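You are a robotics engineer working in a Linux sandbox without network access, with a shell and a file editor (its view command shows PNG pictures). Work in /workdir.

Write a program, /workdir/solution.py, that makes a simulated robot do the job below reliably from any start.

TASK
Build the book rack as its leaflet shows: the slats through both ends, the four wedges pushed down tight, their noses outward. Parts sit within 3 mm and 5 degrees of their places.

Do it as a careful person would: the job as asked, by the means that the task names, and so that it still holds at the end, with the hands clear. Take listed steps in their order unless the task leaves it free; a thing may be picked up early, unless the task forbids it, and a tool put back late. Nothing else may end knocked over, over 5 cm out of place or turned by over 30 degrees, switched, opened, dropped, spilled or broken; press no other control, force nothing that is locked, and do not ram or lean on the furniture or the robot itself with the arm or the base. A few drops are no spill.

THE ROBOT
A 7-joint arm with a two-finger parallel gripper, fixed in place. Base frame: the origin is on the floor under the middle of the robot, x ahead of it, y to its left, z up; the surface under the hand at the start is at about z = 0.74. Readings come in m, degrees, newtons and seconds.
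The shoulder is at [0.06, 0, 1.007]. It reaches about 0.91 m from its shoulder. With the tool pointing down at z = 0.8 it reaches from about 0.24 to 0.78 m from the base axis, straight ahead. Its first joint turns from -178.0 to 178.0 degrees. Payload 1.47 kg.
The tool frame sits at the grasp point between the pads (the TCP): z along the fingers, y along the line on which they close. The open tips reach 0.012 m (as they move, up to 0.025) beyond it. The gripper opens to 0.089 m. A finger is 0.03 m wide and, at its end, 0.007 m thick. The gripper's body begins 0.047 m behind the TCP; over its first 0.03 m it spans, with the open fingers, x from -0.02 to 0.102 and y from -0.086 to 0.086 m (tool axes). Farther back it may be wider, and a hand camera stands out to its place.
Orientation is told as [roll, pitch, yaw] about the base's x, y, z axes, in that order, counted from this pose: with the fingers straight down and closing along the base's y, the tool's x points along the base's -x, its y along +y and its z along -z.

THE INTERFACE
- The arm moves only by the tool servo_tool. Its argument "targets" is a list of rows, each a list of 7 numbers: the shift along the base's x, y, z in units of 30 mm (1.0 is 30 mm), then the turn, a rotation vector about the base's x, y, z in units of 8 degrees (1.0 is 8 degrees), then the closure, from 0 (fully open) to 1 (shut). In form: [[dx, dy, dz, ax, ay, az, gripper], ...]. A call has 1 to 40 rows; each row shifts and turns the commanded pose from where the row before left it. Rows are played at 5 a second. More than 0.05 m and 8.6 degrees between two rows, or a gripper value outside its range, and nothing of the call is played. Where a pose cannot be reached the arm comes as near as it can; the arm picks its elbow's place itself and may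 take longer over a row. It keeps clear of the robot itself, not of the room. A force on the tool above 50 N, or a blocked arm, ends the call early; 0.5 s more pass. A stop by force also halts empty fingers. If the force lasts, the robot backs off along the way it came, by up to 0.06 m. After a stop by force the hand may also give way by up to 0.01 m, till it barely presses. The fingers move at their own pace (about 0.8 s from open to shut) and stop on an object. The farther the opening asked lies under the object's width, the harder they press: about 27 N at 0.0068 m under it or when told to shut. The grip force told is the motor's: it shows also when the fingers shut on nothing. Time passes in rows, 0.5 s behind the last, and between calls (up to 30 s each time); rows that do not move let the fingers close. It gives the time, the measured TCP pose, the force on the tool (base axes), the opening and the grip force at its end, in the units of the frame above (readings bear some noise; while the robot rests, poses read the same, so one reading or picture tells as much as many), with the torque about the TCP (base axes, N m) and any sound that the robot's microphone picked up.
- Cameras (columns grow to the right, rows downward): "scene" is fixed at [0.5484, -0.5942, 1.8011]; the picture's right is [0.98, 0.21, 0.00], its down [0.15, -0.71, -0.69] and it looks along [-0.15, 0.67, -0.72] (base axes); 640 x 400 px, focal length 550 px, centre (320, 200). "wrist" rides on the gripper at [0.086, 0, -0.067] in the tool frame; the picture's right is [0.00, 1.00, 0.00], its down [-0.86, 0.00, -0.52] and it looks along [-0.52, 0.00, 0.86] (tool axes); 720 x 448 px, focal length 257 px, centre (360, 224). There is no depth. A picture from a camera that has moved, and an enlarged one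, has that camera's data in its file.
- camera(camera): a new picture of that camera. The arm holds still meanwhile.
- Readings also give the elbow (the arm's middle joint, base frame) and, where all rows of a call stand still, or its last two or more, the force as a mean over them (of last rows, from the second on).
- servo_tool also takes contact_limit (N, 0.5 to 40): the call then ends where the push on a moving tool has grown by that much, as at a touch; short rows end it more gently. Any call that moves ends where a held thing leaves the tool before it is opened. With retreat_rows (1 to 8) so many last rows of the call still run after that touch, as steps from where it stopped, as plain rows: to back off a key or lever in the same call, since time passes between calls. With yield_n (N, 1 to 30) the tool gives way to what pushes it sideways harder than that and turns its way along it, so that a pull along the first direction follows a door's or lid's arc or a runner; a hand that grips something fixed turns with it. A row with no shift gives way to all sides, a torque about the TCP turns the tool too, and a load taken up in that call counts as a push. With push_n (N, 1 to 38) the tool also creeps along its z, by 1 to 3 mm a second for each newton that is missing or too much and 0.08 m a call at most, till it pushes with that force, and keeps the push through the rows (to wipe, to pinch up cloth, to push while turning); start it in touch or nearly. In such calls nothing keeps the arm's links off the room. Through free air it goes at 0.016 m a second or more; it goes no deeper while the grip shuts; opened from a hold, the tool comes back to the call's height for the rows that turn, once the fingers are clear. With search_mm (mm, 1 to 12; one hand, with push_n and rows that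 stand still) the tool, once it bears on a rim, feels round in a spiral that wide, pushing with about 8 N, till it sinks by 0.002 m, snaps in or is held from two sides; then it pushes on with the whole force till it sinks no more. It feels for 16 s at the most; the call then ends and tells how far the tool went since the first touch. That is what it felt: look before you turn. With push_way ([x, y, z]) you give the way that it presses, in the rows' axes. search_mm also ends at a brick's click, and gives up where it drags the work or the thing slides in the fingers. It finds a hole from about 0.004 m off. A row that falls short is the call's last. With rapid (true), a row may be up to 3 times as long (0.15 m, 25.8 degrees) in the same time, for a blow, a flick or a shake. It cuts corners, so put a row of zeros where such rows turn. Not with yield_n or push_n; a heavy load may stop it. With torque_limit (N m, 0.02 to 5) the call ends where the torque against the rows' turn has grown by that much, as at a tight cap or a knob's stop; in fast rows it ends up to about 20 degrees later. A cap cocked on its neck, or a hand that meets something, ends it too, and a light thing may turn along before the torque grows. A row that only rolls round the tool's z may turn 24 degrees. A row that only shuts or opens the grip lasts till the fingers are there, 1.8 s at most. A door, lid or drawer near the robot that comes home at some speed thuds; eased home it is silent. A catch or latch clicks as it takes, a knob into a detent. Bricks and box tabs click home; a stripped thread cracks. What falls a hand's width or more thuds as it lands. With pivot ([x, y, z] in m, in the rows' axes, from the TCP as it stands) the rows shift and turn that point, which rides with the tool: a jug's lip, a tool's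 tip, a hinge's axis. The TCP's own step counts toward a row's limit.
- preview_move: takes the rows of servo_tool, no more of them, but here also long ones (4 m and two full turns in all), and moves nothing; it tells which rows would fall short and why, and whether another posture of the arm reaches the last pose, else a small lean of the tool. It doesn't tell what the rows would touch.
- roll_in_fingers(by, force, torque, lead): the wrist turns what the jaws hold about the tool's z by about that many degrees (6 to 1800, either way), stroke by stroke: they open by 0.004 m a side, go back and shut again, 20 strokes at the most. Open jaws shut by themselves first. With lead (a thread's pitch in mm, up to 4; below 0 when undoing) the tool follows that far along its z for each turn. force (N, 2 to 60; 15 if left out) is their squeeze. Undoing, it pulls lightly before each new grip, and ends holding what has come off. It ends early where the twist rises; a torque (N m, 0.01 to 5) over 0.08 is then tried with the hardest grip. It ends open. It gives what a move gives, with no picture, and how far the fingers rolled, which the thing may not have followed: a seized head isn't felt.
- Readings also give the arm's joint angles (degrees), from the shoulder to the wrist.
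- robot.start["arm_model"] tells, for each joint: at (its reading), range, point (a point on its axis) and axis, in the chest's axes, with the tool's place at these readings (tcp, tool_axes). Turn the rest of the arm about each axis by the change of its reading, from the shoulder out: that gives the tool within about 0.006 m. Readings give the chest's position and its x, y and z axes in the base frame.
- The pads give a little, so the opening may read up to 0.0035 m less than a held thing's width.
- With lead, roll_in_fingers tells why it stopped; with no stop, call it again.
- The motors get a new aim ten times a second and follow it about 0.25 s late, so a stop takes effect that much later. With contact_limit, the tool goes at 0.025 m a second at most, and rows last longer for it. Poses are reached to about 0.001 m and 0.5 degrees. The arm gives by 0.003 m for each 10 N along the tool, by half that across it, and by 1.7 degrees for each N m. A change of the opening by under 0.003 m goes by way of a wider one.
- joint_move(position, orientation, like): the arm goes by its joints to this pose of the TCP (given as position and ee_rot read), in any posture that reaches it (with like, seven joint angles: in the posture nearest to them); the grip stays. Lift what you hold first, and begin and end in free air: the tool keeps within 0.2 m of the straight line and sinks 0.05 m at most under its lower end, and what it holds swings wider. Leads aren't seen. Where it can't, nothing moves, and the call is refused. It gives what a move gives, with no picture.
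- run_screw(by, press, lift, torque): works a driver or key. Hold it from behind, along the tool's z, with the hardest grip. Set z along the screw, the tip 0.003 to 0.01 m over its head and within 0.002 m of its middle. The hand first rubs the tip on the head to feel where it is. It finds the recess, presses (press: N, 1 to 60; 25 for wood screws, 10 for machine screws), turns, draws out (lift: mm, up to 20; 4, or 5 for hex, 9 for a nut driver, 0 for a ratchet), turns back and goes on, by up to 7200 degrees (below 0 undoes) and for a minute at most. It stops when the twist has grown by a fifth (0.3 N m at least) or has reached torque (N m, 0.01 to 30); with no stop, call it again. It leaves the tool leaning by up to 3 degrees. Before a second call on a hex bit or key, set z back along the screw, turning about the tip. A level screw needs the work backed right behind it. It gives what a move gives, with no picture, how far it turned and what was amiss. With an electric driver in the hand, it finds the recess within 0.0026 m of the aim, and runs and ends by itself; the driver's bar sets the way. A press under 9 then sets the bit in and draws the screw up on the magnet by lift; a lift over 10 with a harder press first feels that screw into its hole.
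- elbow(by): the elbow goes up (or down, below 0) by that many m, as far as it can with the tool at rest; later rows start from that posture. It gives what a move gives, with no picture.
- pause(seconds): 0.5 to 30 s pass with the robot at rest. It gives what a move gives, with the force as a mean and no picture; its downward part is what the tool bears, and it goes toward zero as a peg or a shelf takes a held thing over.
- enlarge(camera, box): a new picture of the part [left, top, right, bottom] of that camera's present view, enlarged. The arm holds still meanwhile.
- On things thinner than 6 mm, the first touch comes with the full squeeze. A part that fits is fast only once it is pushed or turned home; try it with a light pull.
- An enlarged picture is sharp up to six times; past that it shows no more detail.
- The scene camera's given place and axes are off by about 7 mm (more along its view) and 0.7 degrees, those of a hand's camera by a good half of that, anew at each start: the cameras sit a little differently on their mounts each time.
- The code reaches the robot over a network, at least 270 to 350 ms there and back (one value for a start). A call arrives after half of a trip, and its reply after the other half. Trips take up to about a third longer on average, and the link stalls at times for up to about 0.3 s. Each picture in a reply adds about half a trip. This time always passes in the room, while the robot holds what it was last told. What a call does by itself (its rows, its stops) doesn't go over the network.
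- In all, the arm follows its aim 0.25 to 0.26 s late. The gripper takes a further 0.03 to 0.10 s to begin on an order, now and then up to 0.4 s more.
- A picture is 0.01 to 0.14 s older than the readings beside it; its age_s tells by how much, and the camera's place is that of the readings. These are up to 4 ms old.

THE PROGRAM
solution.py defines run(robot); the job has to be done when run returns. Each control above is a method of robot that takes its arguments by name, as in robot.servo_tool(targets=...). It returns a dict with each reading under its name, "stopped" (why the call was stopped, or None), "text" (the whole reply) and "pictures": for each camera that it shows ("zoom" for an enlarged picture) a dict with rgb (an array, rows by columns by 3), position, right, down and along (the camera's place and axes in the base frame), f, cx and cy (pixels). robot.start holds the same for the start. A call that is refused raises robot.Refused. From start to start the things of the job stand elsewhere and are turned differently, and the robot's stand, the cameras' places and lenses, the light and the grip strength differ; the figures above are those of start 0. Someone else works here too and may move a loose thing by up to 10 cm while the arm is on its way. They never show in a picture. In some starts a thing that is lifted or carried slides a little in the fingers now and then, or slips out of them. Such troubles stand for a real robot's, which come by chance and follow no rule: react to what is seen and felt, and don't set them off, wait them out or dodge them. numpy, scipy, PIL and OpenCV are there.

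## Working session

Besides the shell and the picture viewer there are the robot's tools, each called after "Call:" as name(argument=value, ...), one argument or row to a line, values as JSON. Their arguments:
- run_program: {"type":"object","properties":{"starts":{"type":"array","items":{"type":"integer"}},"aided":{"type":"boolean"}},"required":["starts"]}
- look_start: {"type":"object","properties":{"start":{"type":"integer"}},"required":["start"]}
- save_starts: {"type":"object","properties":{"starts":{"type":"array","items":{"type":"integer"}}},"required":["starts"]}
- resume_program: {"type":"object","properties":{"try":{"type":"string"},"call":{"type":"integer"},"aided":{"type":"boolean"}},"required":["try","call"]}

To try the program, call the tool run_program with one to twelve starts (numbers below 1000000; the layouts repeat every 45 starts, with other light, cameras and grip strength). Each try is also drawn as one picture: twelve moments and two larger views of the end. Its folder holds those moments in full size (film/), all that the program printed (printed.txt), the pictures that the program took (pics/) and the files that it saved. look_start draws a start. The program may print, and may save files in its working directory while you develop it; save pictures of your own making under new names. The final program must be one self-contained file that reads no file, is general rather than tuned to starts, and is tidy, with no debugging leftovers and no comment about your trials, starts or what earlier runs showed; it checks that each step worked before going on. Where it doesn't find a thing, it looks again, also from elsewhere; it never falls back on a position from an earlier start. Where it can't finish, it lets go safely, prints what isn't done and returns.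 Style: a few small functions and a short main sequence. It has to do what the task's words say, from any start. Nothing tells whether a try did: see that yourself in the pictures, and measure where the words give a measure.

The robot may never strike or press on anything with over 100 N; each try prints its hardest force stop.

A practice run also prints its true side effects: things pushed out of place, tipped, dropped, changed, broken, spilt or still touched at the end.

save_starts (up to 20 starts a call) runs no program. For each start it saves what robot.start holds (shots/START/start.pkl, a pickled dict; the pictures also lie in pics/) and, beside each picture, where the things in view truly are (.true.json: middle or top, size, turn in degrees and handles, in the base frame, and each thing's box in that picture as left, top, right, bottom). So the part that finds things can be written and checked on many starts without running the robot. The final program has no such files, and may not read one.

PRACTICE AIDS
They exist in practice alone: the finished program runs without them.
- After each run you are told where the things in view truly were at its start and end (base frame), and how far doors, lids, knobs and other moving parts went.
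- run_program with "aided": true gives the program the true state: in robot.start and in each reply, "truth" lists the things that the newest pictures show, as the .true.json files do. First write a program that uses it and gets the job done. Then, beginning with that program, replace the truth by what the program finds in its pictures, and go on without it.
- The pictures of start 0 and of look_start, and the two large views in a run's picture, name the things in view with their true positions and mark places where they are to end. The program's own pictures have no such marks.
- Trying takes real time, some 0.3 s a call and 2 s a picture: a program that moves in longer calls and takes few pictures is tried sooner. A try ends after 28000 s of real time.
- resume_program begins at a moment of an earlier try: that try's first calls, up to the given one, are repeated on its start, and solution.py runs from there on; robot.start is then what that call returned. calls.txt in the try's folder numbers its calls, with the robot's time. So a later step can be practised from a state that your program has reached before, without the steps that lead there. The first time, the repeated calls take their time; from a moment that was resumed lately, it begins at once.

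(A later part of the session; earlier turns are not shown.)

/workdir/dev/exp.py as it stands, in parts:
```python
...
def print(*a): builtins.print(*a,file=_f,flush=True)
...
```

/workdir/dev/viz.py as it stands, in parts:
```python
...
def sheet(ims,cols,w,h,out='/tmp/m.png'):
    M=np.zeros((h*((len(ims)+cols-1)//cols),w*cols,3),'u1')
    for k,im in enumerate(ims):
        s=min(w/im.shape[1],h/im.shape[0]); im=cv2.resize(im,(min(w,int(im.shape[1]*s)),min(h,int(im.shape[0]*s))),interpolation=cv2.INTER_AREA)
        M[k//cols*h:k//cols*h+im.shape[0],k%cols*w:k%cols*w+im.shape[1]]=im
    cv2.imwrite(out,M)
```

```bash
cd /workdir/dev; cat p1_shapes.py p2_vision.py
```

```text
"""Build the wedged book rack in the leaflet's order: end, slats, wedges, end, wedges.

Parts are found by fitting their known shapes to the edges in wrist pictures.
Lengths are in metres, angles in degrees, poses are 4 x 4 matrices in the base frame.
"""
import cv2
import numpy as np
from scipy.optimize import least_squares
from scipy.spatial import ConvexHull, cKDTree
from scipy.spatial.transform import Rotation

TABLE = 0.74
MM = 0.001


# ---------------------------------------------------------------- poses

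def pose(xyz=(0, 0, 0), roll=0, pitch=0, yaw=0):
    frame = np.eye(4)
    frame[:3, :3] = Rotation.from_euler("xyz", [roll, pitch, yaw], degrees=True).as_matrix()
    frame[:3, 3] = xyz
    return frame


def shift(x=0, y=0, z=0):
    return pose((x, y, z))


def twist(six):
    """The small motion given by a shift and a rotation vector."""
    frame = pose(six[:3])
    frame[:3, :3] = Rotation.from_rotvec(six[3:], degrees=True).as_matrix()
    return frame


def untwist(frame):
    return np.r_[frame[:3, 3], Rotation.from_matrix(frame[:3, :3]).as_rotvec(degrees=True)]


def place(frame, points):
    return np.asarray(points) @ frame[:3, :3].T + frame[:3, 3]


def yaw_of(frame):
    return np.degrees(np.arctan2(frame[1, 0], frame[0, 0]))


def wrap(angle):
    return (angle + 180) % 360 - 180


def unit(vectors):
    return vectors / (np.linalg.norm(vectors, axis=-1, keepdims=True) + 1e-12)


inv = np.linalg.inv
norm = np.linalg.norm


# ---------------------------------------------------------------- shapes

SHARP, SMOOTH, OPENING, INLAY = range(4)


class Solid:
    """A union of convex pieces, each given by its corners."""

    def __init__(self, pieces):
        self.hulls = [ConvexHull(piece) for piece in pieces]
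        self.planes = [np.unique(hull.equations.round(7), axis=0) for hull in self.hulls]
        self.corners = np.concatenate(pieces)

    def gap(self, points):
        """About how far each point is from the solid; negative inside."""
        return np.min([(points @ p[:, :3].T + p[:, 3]).max(1) for p in self.planes], axis=0)

    def hides(self, eye, points):
        hidden = np.zeros(len(points), bool)
        for p in self.planes:
            rate = (points - eye) @ p[:, :3].T
            cross = -(p[:, :3] @ eye + p[:, 3]) / np.where(rate == 0, 1e-12, rate)
            enter = np.where(rate < 0, cross, 0).max(1)
            hidden |= enter < np.where(rate >= 0, cross, 1).min(1).clip(max=1)
        return hidden

    def grid(self, step, margin=0.0):
        low, high = self.corners.min(0) - margin, self.corners.max(0) + margin
        axes = [np.linspace(a + MM, b - MM, int((b - a) / step) + 2) for a, b in zip(low, high)]
        return np.stack(np.meshgrid(*axes), -1).reshape(-1, 3)


class Shape(Solid):
    """A solid with its colours and with points along its edges and markings."""

    def __init__(self, pieces, colours, spacing, marks=(), keep=lambda points: True):
        super().__init__(pieces)
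        self.colours = colours
        rows = np.concatenate([edge_points(*edge, spacing) for edge in self.hull_edges()])
        points, _, first, second, _ = rows[:, :15].reshape(-1, 5, 3).transpose(1, 0, 2)
        bare = [self.gap(points + 3e-4 * a - 1e-4 * unit(b - a * (a * b).sum(1)[:, None])) > 1e-4
                for a, b in ((first, second), (second, first))]
        rows = np.concatenate([rows[bare[0] & bare[1] & keep(points)]]
                              + [edge_points(*edge, spacing) for mark in marks for edge in mark])
        self.kind = rows[:, 15]
        self.points, self.along, self.first, self.second, self.inward = (
            rows[:, :15].reshape(-1, 5, 3).transpose(1, 0, 2))
        cloud = self.grid(0.008)
        self.cloud = cloud[(self.gap(cloud) < 0) & keep(cloud)]

    def hull_edges(self):
        for hull in self.hulls:
            normals = hull.equations[:, :3]
            for i, neighbours in enumerate(hull.neighbors):
                for k, j in enumerate(neighbours):
                    bend = normals[i] @ normals[j]
                    if i < j and bend < 0.9999:
                        a, b = hull.points[np.delete(hull.simplices[i], k)]
                        yield (a, b, normals[i], normals[j], -normals[i] - normals[j],
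                               SHARP if bend < 0.7 else SMOOTH)


def edge_points(a, b, first, second, inward, kind, spacing):
    count = max(1, round(norm(b - a) / spacing))
    points = a + np.outer((np.arange(count) + 0.5) / count, b - a)
    return np.c_[points, np.tile(np.r_[unit(b - a), first, second, unit(inward), kind], (count, 1))]


def mark(outline, axis, level, kind):
    """The edges of a convex outline drawn on the face at that level of that axis."""
    corners = np.insert(outline[ConvexHull(outline).vertices], axis, level, axis=1)
    normal = np.eye(3)[axis] * np.sign(level)
    return [(a, b, normal, normal, corners.mean(0) - (a + b) / 2, kind)
            for a, b in zip(corners, np.roll(corners, 1, axis=0))]


def prism(outline, axis, low, high):
    return np.concatenate([np.insert(np.asarray(outline, float), axis, level, axis=1) for level in (low, high)])


def rectangle(a, b):
    return np.array([[u, v] for u in a for v in b], float)


def arc(centre, radius, angles):
    angles = np.radians(angles)
    return np.asarray(centre) + radius * np.c_[np.cos(angles), np.sin(angles)]


END_HALF = 9 * MM           # half the thickness of an end
END_TOP = 124 * MM
MORTISE_Y, MORTISE_Z = 33 * MM, 45 * MM
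SHOULDER, SLAT_TIP, SLAT_HALF = 80 * MM, 135 * MM, 6 * MM
HOLE_OUTER = 112.3 * MM     # the wall of a slat's hole on which the wedge bears
WEDGE_LENGTH = 64 * MM
WEDGE_PROUD = 35 * MM       # how far a tight wedge stands out of its tenon, or out of the holder

WALNUT, CREAM, BOARD, GREEN = [(0.47, 0.06)], [(0.28, 0.11)], [(0.14, -0.15)], [(0.0, 0.0)]
ORANGE = [(0.6, 0.26), (0.75, 0.36), (0.9, 0.46)]


def end_shape():
    """Origin on the table under the middle; x through the plate, z up."""
    hub, oval = np.array([0, 60]), np.array([1.04, 1])
    outlines = [rectangle((-67.4, 67.4), (8, 60)), arc((0, 0), 61, np.arange(-10, 191, 20)) * oval + hub]
    outlines += [arc(arc((0, 0), 50.1, [a])[0] * oval + hub, 15, a + np.arange(-60, 61, 20)) for a in range(0, 181, 20)]
    pieces = [prism(outline * MM, 0, -END_HALF, END_HALF) for outline in outlines]
    foot = np.array([(-44.8, 0.4), (44.8, 0.4), (44.8, 6.7), (12, 16.3), (-12, 16.3), (-44.8, 6.7)]) * MM
    pieces += [prism(foot, 1, side * 47.3 * MM, side * 64.7 * MM) for side in (-1, 1)]
    marks = []
    for face in (-1, 1):
        for a in range(20, 161, 20):
            petal = np.r_[arc(arc(hub, 11.2, [a])[0], 1.1, [a - 97, a + 97]),
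                          arc(arc(hub, 50, [a])[0], 6.1, a + np.linspace(-97, 97, 7))]
            marks.append(mark(petal * MM, 0, face * (END_HALF + 0.15 * MM), INLAY))
        for side in (-1, 1):
            mortise = rectangle((-15.2, 15.2), (-6.05, 6.05)) * MM + (side * MORTISE_Y, MORTISE_Z)
            marks.append(mark(mortise, 0, face * END_HALF, OPENING))
    return Shape(pieces, WALNUT, 4 * MM, marks)


def slat_shape():
    """Origin in the middle; x along the slat, z through its thickness."""
    pieces = [prism(rectangle((-SHOULDER, SHOULDER), (-0.021, 0.021)), 2, -SLAT_HALF, SLAT_HALF)]
    marks = []
    for side in (-1, 1):
        pieces.append(np.r_[prism(rectangle((-15, 15), (-6, 6)) * MM, 0, side * 0.07, side * 0.125),
                            prism(rectangle((-10.3, 10.3), (-2, 2)) * MM, 0, side * 0.13, side * SLAT_TIP)])
        hole = rectangle((side * 0.096, side * HOLE_OUTER), (-6.5 * MM, 6.5 * MM))
        marks += [mark(hole, 2, face * SLAT_HALF, OPENING) for face in (-1, 1)]
    return Shape(pieces, ORANGE, 3 * MM, marks)


def wedge_shape(shown=1.0):
    """Origin at the top of the flat back; x towards the nose, z up. Only so much of its length shows."""
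    shank = np.array([(0, 0), (16.3, 0), (16.3, -17), (10.7, -62), (9.4, -63.8), (1.2, -63.8), (0, -62)]) * MM
    nose = arc((16.3, -8.4), 8.4, np.linspace(-90, 90, 10)) * MM
    return Shape([prism(outline, 1, -5.9 * MM, 5.9 * MM) for outline in (shank, nose)], CREAM, 1.5 * MM,
                 keep=lambda points: points[:, 2] > -shown)


def fingertip(opening):
    """How far the fingers reach beyond the TCP."""
    return 0.025 - 2.75 * (opening - 0.02) ** 2


def hand_solid(opening, camera=True):
    """Fingers, links, body and camera, in the tool frame."""
    tip, face = fingertip(opening), opening / 2
    pieces = [prism(rectangle((-0.021, 0.104 if camera else 0.025), (-0.045, 0.045)), 2, -0.047, -0.1),
              prism(rectangle((-0.075, 0.05), (-0.05, 0.05)), 2, -0.085, -0.3)]
    finger = np.array([(0, 0), (7.5, 0), (12, -18), (12, -50), (0, -50)]) * MM + (face, tip)
    links = np.r_[np.array([(3, -41), (14, -41), (43, -75)]) * MM + (face, tip), [(face + 0.043, -0.08), (0.005, -0.08)]]
    for side in (-1, 1):
        pieces += [prism(finger * (side, 1), 0, -0.0155, 0.0155), prism(links * (side, 1), 0, -0.019, 0.019)]
    return Solid(pieces)


END, SLAT, WEDGE, WEDGE_HEAD = end_shape(), slat_shape(), wedge_shape(), wedge_shape(0.031)


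# ---------------------------------------------------------------- vision

def log_colour(rgb):
    return np.log(rgb.astype(np.float32) + 6)


def chroma(colour):
    return np.stack([colour[..., 0] - colour[..., 1], colour[..., 1] - colour[..., 2]], -1)


def table_tint(rgb):
    """The chroma of the green table top; all colours are told relative to it."""
    tints = chroma(log_colour(cv2.blur(rgb, (5, 5)))).reshape(-1, 2)
    return np.median(tints[(tints[:, 0] < -0.1) & (tints[:, 1] > 0)], axis=0)


def camera_pose(picture):
    frame = pose(picture["position"])
    frame[:3, :3] = Rotation.from_matrix(np.c_[picture["right"], picture["down"], picture["along"]]).as_matrix()
    return frame


class Lens:
    """What is learnt about a camera: the error of its told pose, and its colour cast."""

    def __init__(self, tint):
        self.error, self.tint = np.eye(4), tint


class View:
    """A picture, with the (solid, pose) pairs that are known to stand in the way."""

    def __init__(self, picture, lens, tool=None, blockers=()):
        self.lens, self.tool, self.blockers = lens, tool, list(blockers)
        self.told = camera_pose(picture)
        self.rgb, self.f = picture["rgb"], picture["f"]
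        self.centre = np.array([picture["cx"], picture["cy"]]) - 0.5

    @property
    def camera(self):
        return self.told @ self.lens.error

    def project(self, points):
        local = place(inv(self.camera), points)
        return self.f * local[..., :2] / local[..., 2:].clip(0.01) + self.centre

    def shows(self, points, border=4):
        pixels = self.project(points)
        shown = ((pixels > border) & (pixels < np.array(self.rgb.shape[1::-1]) - border)).all(1)
        for solid, frame in self.blockers:
            shown &= ~solid.hides(place(inv(frame), self.camera[:3, 3]), place(inv(frame), points))
        return shown

    def likeness(self, colour, colours):
        """From 0 to 1: how well each colour agrees with one of those; with None, how dark it is."""
        if colours is None:
            return 1 / (1 + np.exp(5 * (colour.mean(-1) - 4.1)))
        tint = chroma(colour) - self.lens.tint
        return np.max([np.exp(-((tint - c) ** 2).sum(-1) / (2 * 0.11 ** 2)) for c in colours], axis=0)


class Profiles:
    """The edge strength along short lines across each edge point of a shape that a view shows."""
    HALF = 12

    def __init__(self, shape, frame, view, reach, blockers):
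        eye = place(inv(frame), view.camera[:3, 3])
        sight = unit(eye - shape.points)
        facing = np.array([(sight * normal).sum(1) for normal in (shape.first, shape.second)])
        rim = (facing.max(0) > 0) & (facing.min(0) <= 0.02)
        inner = (facing.min(0) > 0.15) & (shape.kind != SMOOTH) & (shape.colours is not None)
        chosen = np.flatnonzero((rim & (shape.kind <= SMOOTH)) | inner)
        chosen = chosen[~shape.hides(eye, shape.points[chosen] + 0.6 * MM * sight[chosen])]
        chosen = chosen[view.shows(place(frame, shape.points[chosen]))]
        for solid, other in blockers:
            local = inv(other) @ frame
            chosen = chosen[~solid.hides(place(local, eye), place(local, shape.points[chosen] + MM * sight[chosen]))]
        self.view, self.points = view, shape.points[chosen]
        self.pixels = view.project(place(frame, self.points))
        along, inward = (view.project(place(frame, self.points + 1e-4 * way[chosen])) - self.pixels
                         for way in (shape.along, shape.inward))
        self.normal = unit(along)[:, ::-1] * (1, -1)
        self.normal *= np.where((self.normal * inward).sum(1) > 0, -1, 1)[:, None]
        self.scale = view.f / max(place(inv(view.camera) @ frame, shape.cloud.mean(0))[2], 0.07)
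        self.step = max(0.6, reach * self.scale / self.HALF)
        self.rim, self.kind = rim[chosen], shape.kind[chosen]
        self.strength = self.measure(shape) if len(chosen) else np.zeros((0, 2 * self.HALF + 1))

    def measure(self, shape):
        image = cv2.GaussianBlur(self.view.rgb.astype(np.float32), (0, 0), 0.6 * self.step)
        out = self.normal[:, None] * (np.arange(-self.HALF - 2, self.HALF + 3) * self.step)[:, None]
        side = self.normal[:, None, ::-1] * (1, -1) * max(1.5, self.step)
        colour = np.mean([cv2.remap(image, np.float32(self.pixels[:, None] + out + k * side), None,
                                    cv2.INTER_LINEAR, borderMode=cv2.BORDER_REPLICATE) for k in (-1, 0, 1)], axis=0)
        logs = log_colour(colour)
        change = (colour[:, 3:-1] - colour[:, 1:-3]) / (6 + (colour[:, 4:] + colour[:, :-4]) / 2)
        light = change.mean(-1)
        strength = np.hypot(light, 2 * norm(change - light[..., None], axis=-1))
        like = self.view.likeness(logs, shape.colours)
        inside, outside = like[:, :-4], like[:, 4:]
        weight = np.where(self.rim[:, None], 0.1 + np.sqrt(inside) * (1 - 0.8 * outside),
                          0.1 + 0.6 * np.sqrt(np.maximum(inside, outside)))
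        strength *= np.where(self.kind[:, None] == INLAY, light < 0, weight)
        return strength / (strength + 0.1)

    def offsets(self, frame):
        """Where the points lie on their lines, in steps, with the shape at that pose."""
        return ((self.view.project(place(frame, self.points)) - self.pixels) * self.normal).sum(1) / self.step

    def peaks(self, near, width):
        """The strongest edge near those offsets, and how strong it is."""
        s = self.strength
        steps = np.arange(1 - self.HALF, self.HALF)
        summit = (s[:, 1:-1] >= s[:, :-2]) & (s[:, 1:-1] >= s[:, 2:])
        value = s[:, 1:-1] * summit * np.exp(-0.5 * ((steps - near[:, None]) / width) ** 2)
        rows, best = np.arange(len(s)), value.argmax(1)
        a, b, c = (1 / (1 - s[rows, best + k]) for k in range(3))
        return steps[best] + np.clip((a - c) / (2 * (a - 2 * b + c) - 1e-9), -0.5, 0.5), value[rows, best]


class Fit:
    """The pose, near a guess, at which a shape's edges best agree with some views.

    spread tells how far the guess may be off: in mm along, and in degrees about, the axes of `about`.
    score is the mean strength of the edges where the shape then has them.
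    """

    def __init__(self, shape, guess, views, spread, about=None, blockers=()):
        self.shape, self.guess = shape, guess
        self.about = guess if about is None else about
        self.spread = np.array(spread) * [MM, MM, MM, 1, 1, 1]
        self.off, self.score, self.lines = np.zeros(6), 0.0, []
        radius = norm(place(inv(self.about) @ guess, shape.cloud), axis=1).mean()
        reach = 2.5 * max(self.spread[:3].max(), np.radians(self.spread[3:].max()) * radius)
        share, random = 1.0, np.random.default_rng(0)
        for _ in range(6):
            self.lines = [Profiles(shape, self.pose, view, reach * share, blockers) for view in views]
            self.lines = [line for line in self.lines if len(line.points) >= 8]
            if not self.lines:
                return
            self.improve(share, random)
            share = max(share / 2.2, 0.8 * MM / reach)
        self.edges = [line.peaks(line.offsets(self.pose), 1.2 + 0.25 * MM * line.scale / line.step)
                      for line in self.lines]
        self.score = np.concatenate([value for _, value in self.edges]).mean()

    @property
    def pose(self):
        return self.posed(self.off)

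    def posed(self, off):
        return self.about @ twist(off * self.spread) @ inv(self.about) @ self.guess

    def improve(self, share, random):
        """A random search over the profiles, then weighted least squares on the nearest edges."""
        slope = np.concatenate([np.array([line.offsets(self.posed(self.off + 0.01 * axis)) * 100
                                          for axis in np.eye(6)]).T for line in self.lines])
        strength = np.pad(np.concatenate([line.strength for line in self.lines]), ((0, 0), (1, 1)))
        rows, step = np.arange(len(slope))[:, None], np.zeros(6)
        for size in share * np.array([1.0, 0.6, 0.35, 0.2]):
            trials = np.r_[[step], step + size * random.standard_normal((500, 6))]
            columns = np.rint(slope @ trials.T + Profiles.HALF + 1).astype(int).clip(0, 2 * Profiles.HALF + 2)
            step = trials[np.argmax(strength[rows, columns].mean(0) - 0.002 * ((self.off + trials) ** 2).sum(1))]
        splits = np.cumsum([len(line.points) for line in self.lines])[:-1]
        for width in (2.0, 1.5, 1.5):
            near = slope @ step
            found, value = np.concatenate([line.peaks(part, width) for line, part
                                           in zip(self.lines, np.split(near, splits))], axis=1)
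            weighted = slope.T * 0.3 * value ** 2 / (1 + (found - near) ** 2)
            step = np.linalg.solve(weighted @ slope + np.eye(6), weighted @ found - self.off)
        self.off = self.off + step


def calibrate(lens, fixed, moving):
    """Find the camera's error from single-view fits: of things whose true pose is known, given as
    (fit, pose), and of one thing seen from several sides. Returns that thing's pose."""
    def misses(fit, frame, noise):
        line, (found, value) = fit.lines[0], fit.edges[0]
        return (line.offsets(frame) - found) * line.step / line.scale / noise * value * 4 / norm(value)

    def residuals(x):
        lens.error = twist(x[:6] * scale)
        parts = [misses(fit, frame, 0.15 * MM) for fit, frame in fixed]
        parts += [misses(fit, first @ twist(x[6:] * scale), 0.3 * MM) for fit in moving]
        return np.concatenate(parts + [x[:6] / [5, 5, 8, 0.5, 0.5, 0.5], x[6:] / 20])

    scale = np.array([MM, MM, MM, 1, 1, 1])
    first = moving[0].pose if moving else np.eye(4)
    x = least_squares(residuals, np.r_[untwist(lens.error) / scale, np.zeros(6)], loss="soft_l1", f_scale=0.5).x
    lens.error = twist(x[:6] * scale)
    return first @ twist(x[6:] * scale)
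```

```bash
cd /workdir/dev; cat p3_arm.py exp.py viz.py build.py; cat ../solution.py
```

```text
# ---------------------------------------------------------------- the arm

DOWN = pose(pitch=180)
SHOULDER_AT = np.array([0.06, 0.0, 1.007])
FULL_OPENING = 0.089


class Trouble(Exception):
    """A step went wrong; looking again may mend it."""


def tool_pose(xyz, yaw, pitch=0, roll=0):
    """The fingers point down; yaw is the heading along which the wrist camera looks."""
    return pose(xyz, roll, pitch, yaw) @ DOWN


def bearing(point):
    return np.degrees(np.arctan2(point[1] - SHOULDER_AT[1], point[0] - SHOULDER_AT[0]))


def wrist_turn(tool):
    """About what the last joint reads at that pose."""
    return wrap(bearing(tool[:3, 3]) - 180 - yaw_of(tool @ DOWN))


def coordinates(tool):
    """Place, yaw, pitch and roll of a tool pose, with the yaw wound as the wrist can reach it."""
    roll, pitch, _ = Rotation.from_matrix((tool @ DOWN)[:3, :3]).as_euler("xyz", degrees=True)
    return np.r_[tool[:3, 3], bearing(tool[:3, 3]) - 180 - wrist_turn(tool), pitch, roll]


def difference(goal, frame):
    """The shift, and the turn about the base's axes, that bring a frame to a goal."""
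    return np.r_[goal[:3, 3] - frame[:3, 3], untwist(goal @ inv(frame))[3:]]


def moved(frame, six):
    result = twist(six) @ frame
    result[:3, 3] = frame[:3, 3] + six[:3]
    return result


class Arm:
    def __init__(self, robot):
        self.robot, self.reading, self.closure = robot, robot.start, 0.0
        self.aim = self.tool
        picture = robot.start["pictures"]["wrist"]
        self.mount = inv(self.tool) @ camera_pose(picture)
        self.lens = Lens(table_tint(picture["rgb"]))

    @property
    def tool(self):
        return pose(self.reading["position"], *self.reading["ee_rot"]) @ DOWN

    @property
    def force(self):
        return np.array(self.reading["wrist_force"])

    def play(self, frames, **limits):
        """Pass through the frames; returns why that was cut short, or None."""
        rows = [[*map(float, difference(b, a) / ([0.03] * 3 + [8] * 3)), self.closure]
                for a, b in zip([self.aim] + frames, frames)]
        for first in range(0, len(rows), 40):
            self.reading = self.robot.servo_tool(targets=rows[first:first + 40], **limits)
            if self.reading["stopped"] or "out of reach" in self.reading["text"]:
                self.aim = self.tool
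                return self.reading["stopped"] or "out of reach"
        self.aim = frames[-1]
        return None

    def move(self, goal, speed=0.2, rest=0, **limits):
        """Go along a straight line, easing in and out."""
        start, end = coordinates(self.aim), coordinates(goal)
        count = int(np.ceil(1.57 * max(5 * norm(end[:3] - start[:3]) / speed, norm(end[3:] - start[3:]) / 8.3, 0.1)))
        shares = np.r_[(1 - np.cos(np.pi * np.arange(1, count + 1) / count)) / 2, np.ones(rest)]
        return self.play([tool_pose(c[:3], *c[3:]) for c in start + np.outer(shares, end - start)], **limits)

    def settle(self, goal, tolerance=0.3 * MM):
        """Take out what friction in the joints leaves between the tool and its goal."""
        for _ in range(5):
            error = difference(goal, self.tool)
            if norm(error[:3]) < tolerance and norm(error[3:]) < 0.2:
                return
            self.play([moved(self.aim, 0.8 * error)] * 2)

    def set_opening(self, opening):
        self.closure = float(np.clip(1 - opening / FULL_OPENING, 0, 1))
        self.play([self.aim] * 2)

    def view(self, picture):
        tool = camera_pose(picture) @ inv(self.mount)
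        return View(picture, self.lens, tool, [(hand_solid(self.reading["width"], camera=False), tool)])

    def wide_view(self):
        return self.view(self.robot.camera(camera="wrist")["pictures"]["wrist"])

    def close_view(self, points):
        """An enlarged picture of the part of the wrist camera's view that holds those points."""
        wide = self.robot.start["pictures"]["wrist"]
        size = np.array(wide["rgb"].shape[1::-1])
        local = place(inv(self.tool @ self.mount @ self.lens.error), points)
        pixels = np.clip(wide["f"] * local[:, :2] / local[:, 2:].clip(0.01) + size / 2, 0, size)
        half = size / 2 * np.clip((np.ptp(pixels, axis=0) / size).max() * 1.1, 1 / 6, 1)
        middle = np.clip((pixels.min(0) + pixels.max(0)) / 2, half, size - half)
        box = [int(round(edge)) for edge in np.r_[middle - half, middle + half]]
        return self.view(self.robot.enlarge(camera="wrist", box=box)["pictures"]["zoom"])

    def facing(self, target, distance, yaw, down, pitch=0):
        """The tool pose that has the camera so far from the target, looking so many degrees down at it."""
        tool = tool_pose(np.zeros(3), yaw, pitch)
        eye = target - distance * pose(pitch=down, yaw=yaw)[:3, 0]
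        return tool_pose(eye - (tool @ self.mount)[:3, 3], yaw, pitch)
import sys,pickle,builtins
sys.path.insert(0,'/workdir/dev')
from core import *
import core,viz
_f=open('log.txt','w')
def print(*a): builtins.print(*a,file=_f,flush=True)
SC=np.array([1e3,1e3,1e3,1,1,1])
def fmt(x): return np.array2string(np.asarray(x),precision=2,suppress_small=True,max_line_width=200)
CAL=pickle.load(open('/workdir/dev/tabcal.pkl','rb'))
class DArm(Arm):
    n=0;ncall=0
    def __init__(s,robot,start):
        s.robot,s.reading,s.closure=robot,robot.start,0.0
        s.aim=s.tool
        s0=pickle.load(open(f'/workdir/shots/{start}/start.pkl','rb')); p=s0['pictures']['wrist']
        s.mount=inv(pose(s0['position'],*s0['ee_rot'])@DOWN)@camera_pose(p)
        s.lens=Lens(table_tint(s0['pictures']['scene']['rgb'])); x=CAL[start]; s.lens.error=twist(np.r_[x[:3],np.degrees(x[3:6])])
        if 'pictures' not in robot.start or 'wrist' not in robot.start['pictures']: robot.start['pictures']=s0['pictures']
        s.truth0=robot.start.get('truth'); s.log=[]
    def play(s,frames,**k):
        r=super().play(frames,**k); d=s.reading
        print('t%.0f n%d'%(d['time_s'],len(frames)),'at',fmt(coordinates(s.tool)*SC),'err',fmt(difference(s.tool,frames[-1])*SC),'F',d['wrist_force'],d['ft_torque'],'w',d['width'],d['gripper_force'],r or '',k or '')
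        if r or 'sound' in d['text'] or 'heard' in d['text']: print('   ',d['text'][:400].replace('\n',' | '))
        return r
    def view(s,p):
        v=super().view(p); s.log.append(dict(p,tool=v.tool,width=s.reading['width'])); return v
    def save(s): pickle.dump(s.log,open('log.pkl','wb'))
    def truth(s,name=None):
        r=s.robot.camera(camera='scene'); T=r.get('truth') or []
        for t in T:
            if t['name'] in('slat','rack end','wedge'): print('   truth',t['name'],t['centre'],t['yaw'],t['tilt'],t['foot_top_z'])
        return T
def fit(shape,guess,views,spread,label='',**k):
    f=Fit(shape,guess,views,spread,**k); DArm.n+=1
    print('fit',DArm.n,label,'score %.2f'%f.score,'off',fmt(untwist(inv(guess)@f.pose)*SC),'pose',fmt(f.pose[:3,3]*1e3),fmt(Rotation.from_matrix(f.pose[:3,:3]).as_euler('xyz',degrees=True)))
    for k in range(len(f.lines)): cv2.imwrite('fit%03d_%d.png'%(DArm.n,k),viz.overlay(f,k,label=str(DArm.n)+label))
    return f
def up(frame,dz): return shift(z=dz)@frame
def travel(a,goal,z=0.98):
    if a.aim[2,3]<z: a.move(up(a.aim,z-a.aim[2,3]))
    a.move(up(goal,max(0,z-goal[2,3])))
    if goal[2,3]<z: a.move(goal)
def best(*tools): return min(tools,key=lambda t:abs(wrist_turn(t)))
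def bare_tenon(view,slat):
    """How much of the tenon at the slat's +x end shows before the end's face."""
    xs=np.arange(.070,.124,.00025)
    pts=np.array([[(x,y,SLAT_HALF) for x in xs] for y in (-.012,-.010,-.008,.008,.010,.012)])
    px=view.project(place(slat,pts)).astype('f4')
    c=log_colour(cv2.remap(cv2.GaussianBlur(view.rgb.astype('f4'),(0,0),1),px,None,cv2.INTER_LINEAR).mean(0))
    d=(c[:-6]-c[6:])@[1.5,0,-.5]
    d*=view.shows(place(slat,pts[0]))[6:]
    return xs[3+d.argmax()]-SHOULDER,d.max()
def true_of(a,name,near):
    T=a.robot.camera(camera='scene')['truth']+a.robot.camera(camera='wrist')['truth']
    return min([t for t in T if t['name']==name],key=lambda t:norm(np.array(t['centre'][:2])-near[:2]))
DArm.quiet=False
_play=DArm.play
def _p(s,frames,**k):
    return Arm.play(s,frames,**k) if s.quiet else _play(s,frames,**k)
DArm.play=_p
def settle(a,goal,tol=.0005,n=8):
    for i in range(n):
        e=difference(goal,a.tool)
        if norm(e[:3])<tol and norm(e[3:])<.4: break
        e[:3]*=.6; e[3:]*=(norm(e[3:])>=.4)
        a.play([moved(a.aim,e)])
def loosen(a,force):
    w=a.reading['width']; o=[]
    for under in (4,2.6,1.9,1.5,1.1,.8,.5):
        a.set_opening(w-under*MM); o.append(a.reading['gripper_force'])
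        if a.reading['gripper_force']<force: break
    print('loosen',o)
import numpy as np,cv2
def overlay(fit,k=0,zoom=1,crop=False,label=''):
    if not fit.lines: return np.zeros((100,100,3),'u1')
    l=fit.lines[k]; im=cv2.resize(np.ascontiguousarray(l.view.rgb[...,::-1]),None,fx=zoom,fy=zoom,interpolation=cv2.INTER_CUBIC)
    px=(l.view.project(l.points@fit.pose[:3,:3].T+fit.pose[:3,3])+0.5)*zoom-0.5
    for p,v in zip(px,fit.edges[k][1]):
        cv2.circle(im,tuple((p*16).round().astype(int).tolist()),18,(0,255,0) if v>0.3 else (0,0,255),-1,cv2.LINE_AA,4)
    if crop:
        a=np.maximum(px.min(0)-30,0).astype(int); b=(px.max(0)+30).astype(int); im=im[a[1]:b[1],a[0]:b[0]].copy()
    cv2.putText(im,'%s %.2f'%(label,fit.score),(3,14),0,0.5,(0,255,255),1)
    return im
def sheet(ims,cols,w,h,out='/tmp/m.png'):
    M=np.zeros((h*((len(ims)+cols-1)//cols),w*cols,3),'u1')
    for k,im in enumerate(ims):
        s=min(w/im.shape[1],h/im.shape[0]); im=cv2.resize(im,(min(w,int(im.shape[1]*s)),min(h,int(im.shape[0]*s))),interpolation=cv2.INTER_AREA)
        M[k//cols*h:k//cols*h+im.shape[0],k%cols*w:k%cols*w+im.shape[1]]=im
    cv2.imwrite(out,M)
import glob
src=''.join(open(f).read() for f in sorted(glob.glob('/workdir/dev/p[0-9]_*.py')))
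open('/workdir/dev/core.py','w').write(src)
import sys
sys.path.insert(0,'/workdir/dev')
from exp import *
def run(robot):
    a=DArm(robot,11); a.closure=1-.04/.089; a.quiet=True
    a.wide_view(); a.set_opening(.089)
    print([t for t in a.robot.camera(camera='scene')['truth'] if 'board' in t['name']])
    tgt=np.array([.57,.105,.775])
    for yaw,down,pitch,d in ((133,80,15,.2),(133,50,-10,.22),(-137,80,15,.2),(-137,50,-10,.22),(-70,55,0,.22),(180,60,0,.22)):
        travel(a,a.facing(tgt,d,yaw,down,pitch),z=.97); a.play([a.aim]*2)
        a.wide_view(); a.log[-1]['tag']='w'
        a.close_view(np.array([[.524,.064,.779],[.564,.102,.779]]).repeat(2,0)+np.array([[.02,-.02,0],[-.02,-.02,0],[-.02,.02,0],[.02,.02,0]])); a.log[-1]['tag']='z'
    a.save()
```

```bash
cd /workdir; cat /tmp/load.py; cat /tmp/reg2.py | head -60; head -c 1500 runs/027_start11/log.txt; cat runs/019_start11/solution.py runs/020_start11/solution.py runs/023_start11/solution.py runs/026_start11/solution.py
```

```text
import sys,pickle
sys.path.insert(0,'/workdir/dev')
from core import *
import viz
CAL=pickle.load(open('/workdir/dev/tabcal.pkl','rb'))
def tool_of(p): return pose(p['tcp'],*p['rot'])@pose(pitch=180)
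def lens_for(s,log):
    l=Lens(table_tint(log[0]['rgb']))
    x=np.array(CAL[s]); l.error=twist(np.r_[x[:3],np.degrees(x[3:6])]); return l,x[6]
def views(log,lens):
    return [View(p,lens,tool_of(p),[(hand_solid(p['width'],False),tool_of(p))]) for p in log]
exec(open('/tmp/reg.py').read().split("if __name__")[0])
log=pickle.load(open('/workdir/runs/024_start11/log.pkl','rb'))
lens=Lens(table_tint(log[0]['rgb'])); x=np.array(CAL[11]); lens.error=twist(np.r_[x[:3],np.degrees(x[3:6])])
def V(tag): return [View(p,lens,p['tool'],[(hand_solid(p['width'],False),p['tool'])]) for p in log if p.get('tag')==tag]
vw=V('wedge')
best=None
for yaw in (-51,129):
  for roll in (90,-90):
    g=pose((.491,.417,.746),roll,0,yaw)@shift(-.0122,0,.032)
    f=Fit(WEDGE,g,vw,[2,1,2,.5,3,.5]); print(yaw,roll,f.score)
    if best is None or f.score>best.score: best=f
def key(p,n,kind):
    p=p*1e3
    if abs(n[1])>.9: return 'side'
    if p[0]>16.4 and p[2]>-17: return 'nose %4d'%(np.degrees(np.arctan2(p[2]+8.2,p[0]-16.3))//20*20)
    if n[0]>.9: return 'front %3d'%(p[2]//8*8)
    if n[0]<-.9: return 'back %3d'%(p[2]//16*16)
    return 'face %s %.1f'%((n+0).round(1)+0,n@p)
regress(WEDGE,[best],key,False)
vs=V('slat'); vv=V('slatw')
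end=pose((.3886,.3315,.7405),yaw=133.2)
seat=end@shift(END_HALF,MORTISE_Y,MORTISE_Z)@shift(SHOULDER)
fits=[]
for a,b in zip(vs,vv):
    f=Fit(SLAT,seat,[a,b],[3,3,.3,.2,.3,1]); print(f.score,(untwist(inv(seat)@f.pose)*[1e3,1e3,1e3,1,1,1]).round(2)); fits.append(f)
def key2(p,n,kind):
    p=p*1e3; s=np.array([np.sign(p[0]) or 1,np.sign(p[1]) or 1,np.sign(p[2]) or 1]); p=p*s;n=n*s
    return ('hole ' if kind==OPENING else 'face ')+'%s %.1f'%((n+0).round(1)+0,n@p)
regress(SLAT,fits,key2,False)
viz.sheet([viz.overlay(best,0,2,True),viz.overlay(best,5,1,True),viz.overlay(fits[4],0),viz.overlay(fits[5],0)],2,760,470)
[{'name': 'slat board', 'centre': [0.05, 0.67, 0.75], 'size': [0.18, 0.3, 0.021], 'yaw': -48.0, 'tilt': 0, 'foot_top_z': [0.74, 0.761]}, {'name': 'wedge board', 'centre': [0.552, 0.183, 0.759], 'size': [0.2, 0.28, 0.039], 'yaw': -47.0, 'tilt': 0, 'foot_top_z': [0.74, 0.779]}]
import sys
sys.path.insert(0,'/workdir/dev')
from exp import *
def run(robot):
    a=DArm(robot,11); a.quiet=True
    end=pose((.385,.339,.7405),yaw=135); done=[]
    for c,side in (((.1337,.5867,.767),1),((.068,.64,.767),-1)):
        slat=pose(c,yaw=-128.7)
        rel=tool_pose((.0,0,fingertip(.042)-.007),0)
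        a.set_opening(.06)
        travel(a,up(slat@rel,.1))
        v=a.close_view(place(slat,SLAT.corners)); a.lens.tint=table_tint(a.wide_view().rgb); slat=fit(SLAT,slat,[v],[2,2,.5,.1,.1,2],'slat').pose
        a.move(slat@rel,speed=.1); settle(a,slat@rel); a.set_opening(.0403); a.play([a.aim]*2)
        print('grip',a.reading['width'],a.reading['gripper_force'])
        held=inv(a.tool)@slat
        a.move(up(a.aim,.12),speed=.1,rest=3)
        yaw=yaw_of(end)+180
        a.move(tool_pose(place(end,(.10,.07*side,.17)),yaw,0),rest=2)
        print('grip',a.reading['width'],a.reading['gripper_force'])
        vs=[a.close_view(place(end,END.corners)),a.close_view(place(a.tool@held,SLAT.corners))]; t=vs[0].tool
        f=fit(SLAT,t@held,vs[1:],[3,.3,1,.3,2,.3],'held'); held=inv(t)@f.pose
        end=fit(END,end,vs[:1],[4,4,.2,.1,.1,2],'end',blockers=[(SLAT,f.pose)]+done).pose
        seat=lambda out,turn=0: end@shift(END_HALF,side*MORTISE_Y,MORTISE_Z)@pose(yaw=turn)@shift(SHOULDER+out)@pose(yaw=180)
        a.move(up(seat(.075)@inv(held),.1)); a.move(seat(.075)@inv(held),speed=.1)
        a.move(seat(.06)@inv(held),speed=.05); settle(a,seat(.06)@inv(held))
        bias=difference(a.aim,a.tool); print('start err',fmt(untwist(inv(seat(.06))@a.tool@held)*SC))
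        at=.06;to=-.002;wig=0
        for i in range(3):
            outs=np.linspace(at,to,max(8,int((at-to)/.03*5))+1)[1:]
            a.play([moved(seat(o,wig*[0,1,0,-1][k%4])@inv(held),bias) for k,o in enumerate(outs)]+[moved(seat(to)@inv(held),bias)])
            v=a.close_view(place(a.tool@held,SLAT.corners)); f=fit(SLAT,v.tool@held,[v],[3,.3,1,.3,2,.3],'held',blockers=[(END,end)])
            v=a.close_view(place(f.pose,SLAT.corners[SLAT.corners[:,0]>.06])); b=bare_tenon(v,f.pose)
            print('RESULT bare %.1f'%(b[0]*1e3),'(%.2f)'%b[1],'F',a.reading['wrist_force'],a.reading['ft_torque'],a.reading['gripper_force'],'slat',fmt(untwist(inv(seat(0))@f.pose)*SC))
            if b[0]<.0005 or b[1]<.5: break
            at=to;to-=b[0]+.002;wig=2
        a.set_opening(.052); a.move(up(a.aim,.12),speed=.08)
        end=end@shift(to+.002)
        a.move(tool_pose(place(end,(.03,0,.2)),yaw,10),rest=2)
        vs=[a.close_view(place(end,END.corners)),a.close_view(place(seat(0),SLAT.corners))]
        end=fit(END,end,vs,[3,3,.2,.1,.5,2],'end',blockers=[(SLAT,seat(0))]+done).pose
        f=fit(SLAT,seat(0),vs,[2,.5,2,.5,2,1],'free',blockers=[(END,end)]); done.append((SLAT,f.pose))
        print('  slat in mortise frame',fmt(untwist(inv(seat(0))@f.pose)*SC))
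    a.truth(); a.save(); print('end',end.tolist())
import sys
sys.path.insert(0,'/workdir/dev')
from exp import *
def run(robot):
    a=DArm(robot,11); a.closure=1-.052/.089
    end=pose((.3883,.33355,.7405),yaw=133.88)
    seat=lambda side: end@shift(END_HALF,side*MORTISE_Y,MORTISE_Z)@shift(SHOULDER)@pose(yaw=180)
    done=[]
    for c,side in (((.524,.064),1),((.564,.102),-1)):
        w=pose((*c,.814),yaw=-47)@shift(-.0122)
        rel=tool_pose((.0215,0,-.002),180)
        a.quiet=True
        a.set_opening(.04)
        travel(a,up(w@rel,.06))
        a.lens.tint=table_tint(a.wide_view().rgb)
        v=a.close_view(place(w,WEDGE_HEAD.cloud)); w=fit(WEDGE_HEAD,w,[v],[2,2,.5,1,1,3],'wedge').pose
        g=pose(w[:3,3],yaw=yaw_of(w))@rel
        a.move(g,speed=.1); settle(a,g); a.quiet=False; a.set_opening(0)
        held=inv(a.tool)@w
        a.move(up(a.aim,.06),speed=.1,rest=2); a.quiet=True
        vs=[a.close_view(place(a.tool@held,WEDGE.corners))]
        f=fit(WEDGE,vs[0].tool@held,vs,[1.5,.5,1.5,.3,2,.3],'held'); held=inv(vs[0].tool)@f.pose
        at=lambda out,z: end@shift(-END_HALF-out,side*MORTISE_Y,MORTISE_Z+SLAT_HALF+z+WEDGE_LENGTH)@pose(yaw=180)
        travel(a,at(.03,.04)@inv(held),z=.97); a.play([a.aim]*2)
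        vs=[a.close_view(place(end,END.corners)),a.close_view(place(a.tool@held,WEDGE.corners)),a.close_view(place(seat(side),SLAT.corners[SLAT.corners[:,0]>.1]))]
        f=fit(WEDGE,vs[0].tool@held,vs[1:2],[1.5,.5,1.5,.3,2,.3],'held'); held=inv(vs[0].tool)@f.pose
        end=fit(END,end,vs[:1],[2,2,.2,.1,.3,1],'end',blockers=[(WEDGE,f.pose),(SLAT,seat(1)),(SLAT,seat(-1))]+done).pose
        s=fit(SLAT,seat(side),vs[2:],[1,.5,.3,.3,1,.5],'tenon',about=seat(side)@shift(.1),blockers=[(WEDGE,f.pose),(END,end)])
        a.move(at(.0015,.004)@inv(held),speed=.06); settle(a,at(.0015,.004)@inv(held),tol=.0004)
        print('start err',fmt(untwist(inv(at(.0015,.004))@a.tool@held)*SC))
        v=a.close_view(place(at(.0015,-.005),WEDGE.corners))
        f=fit(WEDGE,v.tool@held,[v],[1,.5,1,.3,1,.3],'held')
        s=fit(SLAT,seat(side),[v],[1,.5,.3,.3,1,.5],'tenon',about=seat(side)@shift(.1),blockers=[(WEDGE,f.pose),(END,end)])
        a.quiet=False
        a.move(up(a.aim,-.014),speed=.02,contact_limit=3)
        print('wedge',fmt(untwist(inv(at(0,0))@a.tool@held)*SC))
        v=a.close_view(place(a.tool@held,WEDGE.corners)); f=fit(WEDGE,v.tool@held,[v],[1,.5,1,.3,1,.3],'held',blockers=[(SLAT,seat(side))])
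        if untwist(inv(at(0,0))@a.tool@held)[2]>-.005:
            a.play([a.aim]*3,push_n=8,search_mm=2)
            print('wedge',fmt(untwist(inv(at(0,0))@a.tool@held)*SC))
        for lim in (3,6,10):
            a.move(up(a.aim,-.03),speed=.03,contact_limit=lim)
            print('wedge',fmt(untwist(inv(at(0,0))@a.tool@held)*SC))
            v=a.close_view(place(a.tool@held,WEDGE.corners)); f=fit(WEDGE_HEAD,v.tool@held,[v],[1,.5,2,.3,1,.3],'held',blockers=[(SLAT,seat(side))])
        a.set_opening(.03); a.move(up(a.aim,.05),speed=.08,rest=2)
        v=a.close_view(place(at(0,-.029),WEDGE.corners)); f=fit(WEDGE_HEAD,at(0,-.029),[v],[1,.5,3,.3,1,.3],'free',blockers=[(SLAT,seat(side))]); done.append((WEDGE,f.pose))
        a.truth()
    a.save(); print('end',end.tolist())
import sys
sys.path.insert(0,'/workdir/dev')
from exp import *
def run(robot):
    a=DArm(robot,11); a.closure=1; a.quiet=True
    a.lens.tint=table_tint(a.wide_view().rgb)
    end=pose((.3883,.3322,.7405),yaw=133.4)
    seat=lambda side: end@shift(END_HALF,side*MORTISE_Y,MORTISE_Z)@shift(SHOULDER)@pose(yaw=180)
    at=lambda side,out,z: end@shift(-END_HALF-out,side*MORTISE_Y,MORTISE_Z+SLAT_HALF+z+WEDGE_LENGTH)@pose(yaw=180)
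    def T(l):
        T=a.robot.camera(camera='wrist')['truth']; print(l,a.reading['position'],a.reading.get('mean force'),[ (t['name'],t['centre'],t['foot_top_z']) for t in T if t['name'] in('wedge','slat') and t['centre'][1]>.3 and t['centre'][0]>.33])
    a.move(up(a.aim,-.011),speed=.02); a.set_opening(.03); a.play([a.aim]*5); T('dropped')
    a.move(up(a.aim,.04),speed=.05); a.set_opening(0)
    a.move(at(-1,0,-.022)@tool_pose((.0215,0,.025),180),speed=.03); T('above')
    for f in (1,1,2,2,3,4,5,6,8,8,8,10):
        a.play([a.aim]*10,push_n=f); a.aim=a.tool; T('push %d'%f)
    a.move(up(a.aim,.05)); a.play([a.aim]*30);T('free'); a.save()
import sys
sys.path.insert(0,'/workdir/dev')
from exp import *
def run(robot):
    a=DArm(robot,11); a.closure=1-.03/.089; a.quiet=True
    a.lens.tint=table_tint(a.wide_view().rgb)
    end=pose((.3886,.3315,.7405),yaw=133.2)
    seat=lambda side: end@shift(END_HALF,side*MORTISE_Y,MORTISE_Z)@shift(SHOULDER)@pose(yaw=180)
    B=pose((.436,.127,.7495),yaw=24)
    a.set_opening(0); travel(a,tool_pose((.205,.53,.768),-137)); a.move(tool_pose((.115,.60,.768),-137),speed=.05); a.move(up(a.aim,.1))
    a.set_opening(.06)
    travel(a,a.facing(place(B,(0,0,.06)),.28,204,60),z=1.0); a.play([a.aim]*2)
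    B=fit(END,B,[a.close_view(place(B,END.corners))],[3,3,1,1,1,2],'B').pose
    g=best(*[B@tool_pose((0,0,.083),y) for y in (90,-90)])
    travel(a,up(g,.08),z=.97); a.move(g,speed=.1); settle(a,g); a.quiet=False; a.set_opening(0); held=inv(a.tool)@B
    a.move(up(a.aim,.15),speed=.1,rest=2)
    v=a.wide_view(); held=inv(v.tool)@fit(END,v.tool@held,[v],[.5,2,2,2,.5,.5],'held').pose
    goal=best(*[end@shift(.275)@pose(yaw=y)@inv(held) for y in (0,180)])
    a.move(up(goal,.15),rest=2)
    v=a.wide_view(); f=fit(END,v.tool@held,[v],[.5,2,2,2,.5,.5],'held'); h2=inv(v.tool)@f.pose; goal=goal@held@inv(h2); held=h2
    for s in (1,-1): fit(SLAT,seat(s),[v],[2,2,1,.3,1,1],'slat',blockers=[(END,f.pose)])
    a.move(up(goal,.008),speed=.1); goal=moved(goal,np.r_[-.036*end[:3,0],0,0,0]); a.move(up(goal,.004),speed=.05); settle(a,up(goal,.004))
    a.move(up(a.aim,-.008),speed=.02,contact_limit=3)
    a.set_opening(.022); v=a.wide_view(); f=fit(END,v.tool@held,[v],[2,2,.3,.3,.3,1],'down')
    a.move(up(a.aim,.001))
    for d in (.02,.02,.02,.007):
        a.move(moved(a.aim,np.r_[-d*end[:3,0],0,0,0]),speed=.03); a.wide_view(); a.truth()
    a.set_opening(.04); a.move(up(a.aim,.1),speed=.1); a.wide_view()
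    a.save()
```

```bash
cd /workdir; rm -f /tmp/m.png; python3 -c "
import pickle,sys,cv2,numpy as np
sys.path.insert(0,'dev')
import viz
L=pickle.load(open('runs/027_start11/log.pkl','rb'))
print(len(L),[p.get('tag') for p in L])
viz.sheet([p['rgb'][...,::-1] for p in L[1:]],3,600,374)
"
```

```text
13 [None, 'w', 'z', 'w', 'z', 'w', 'z', 'w', 'z', 'w', 'z', 'w', 'z']
```

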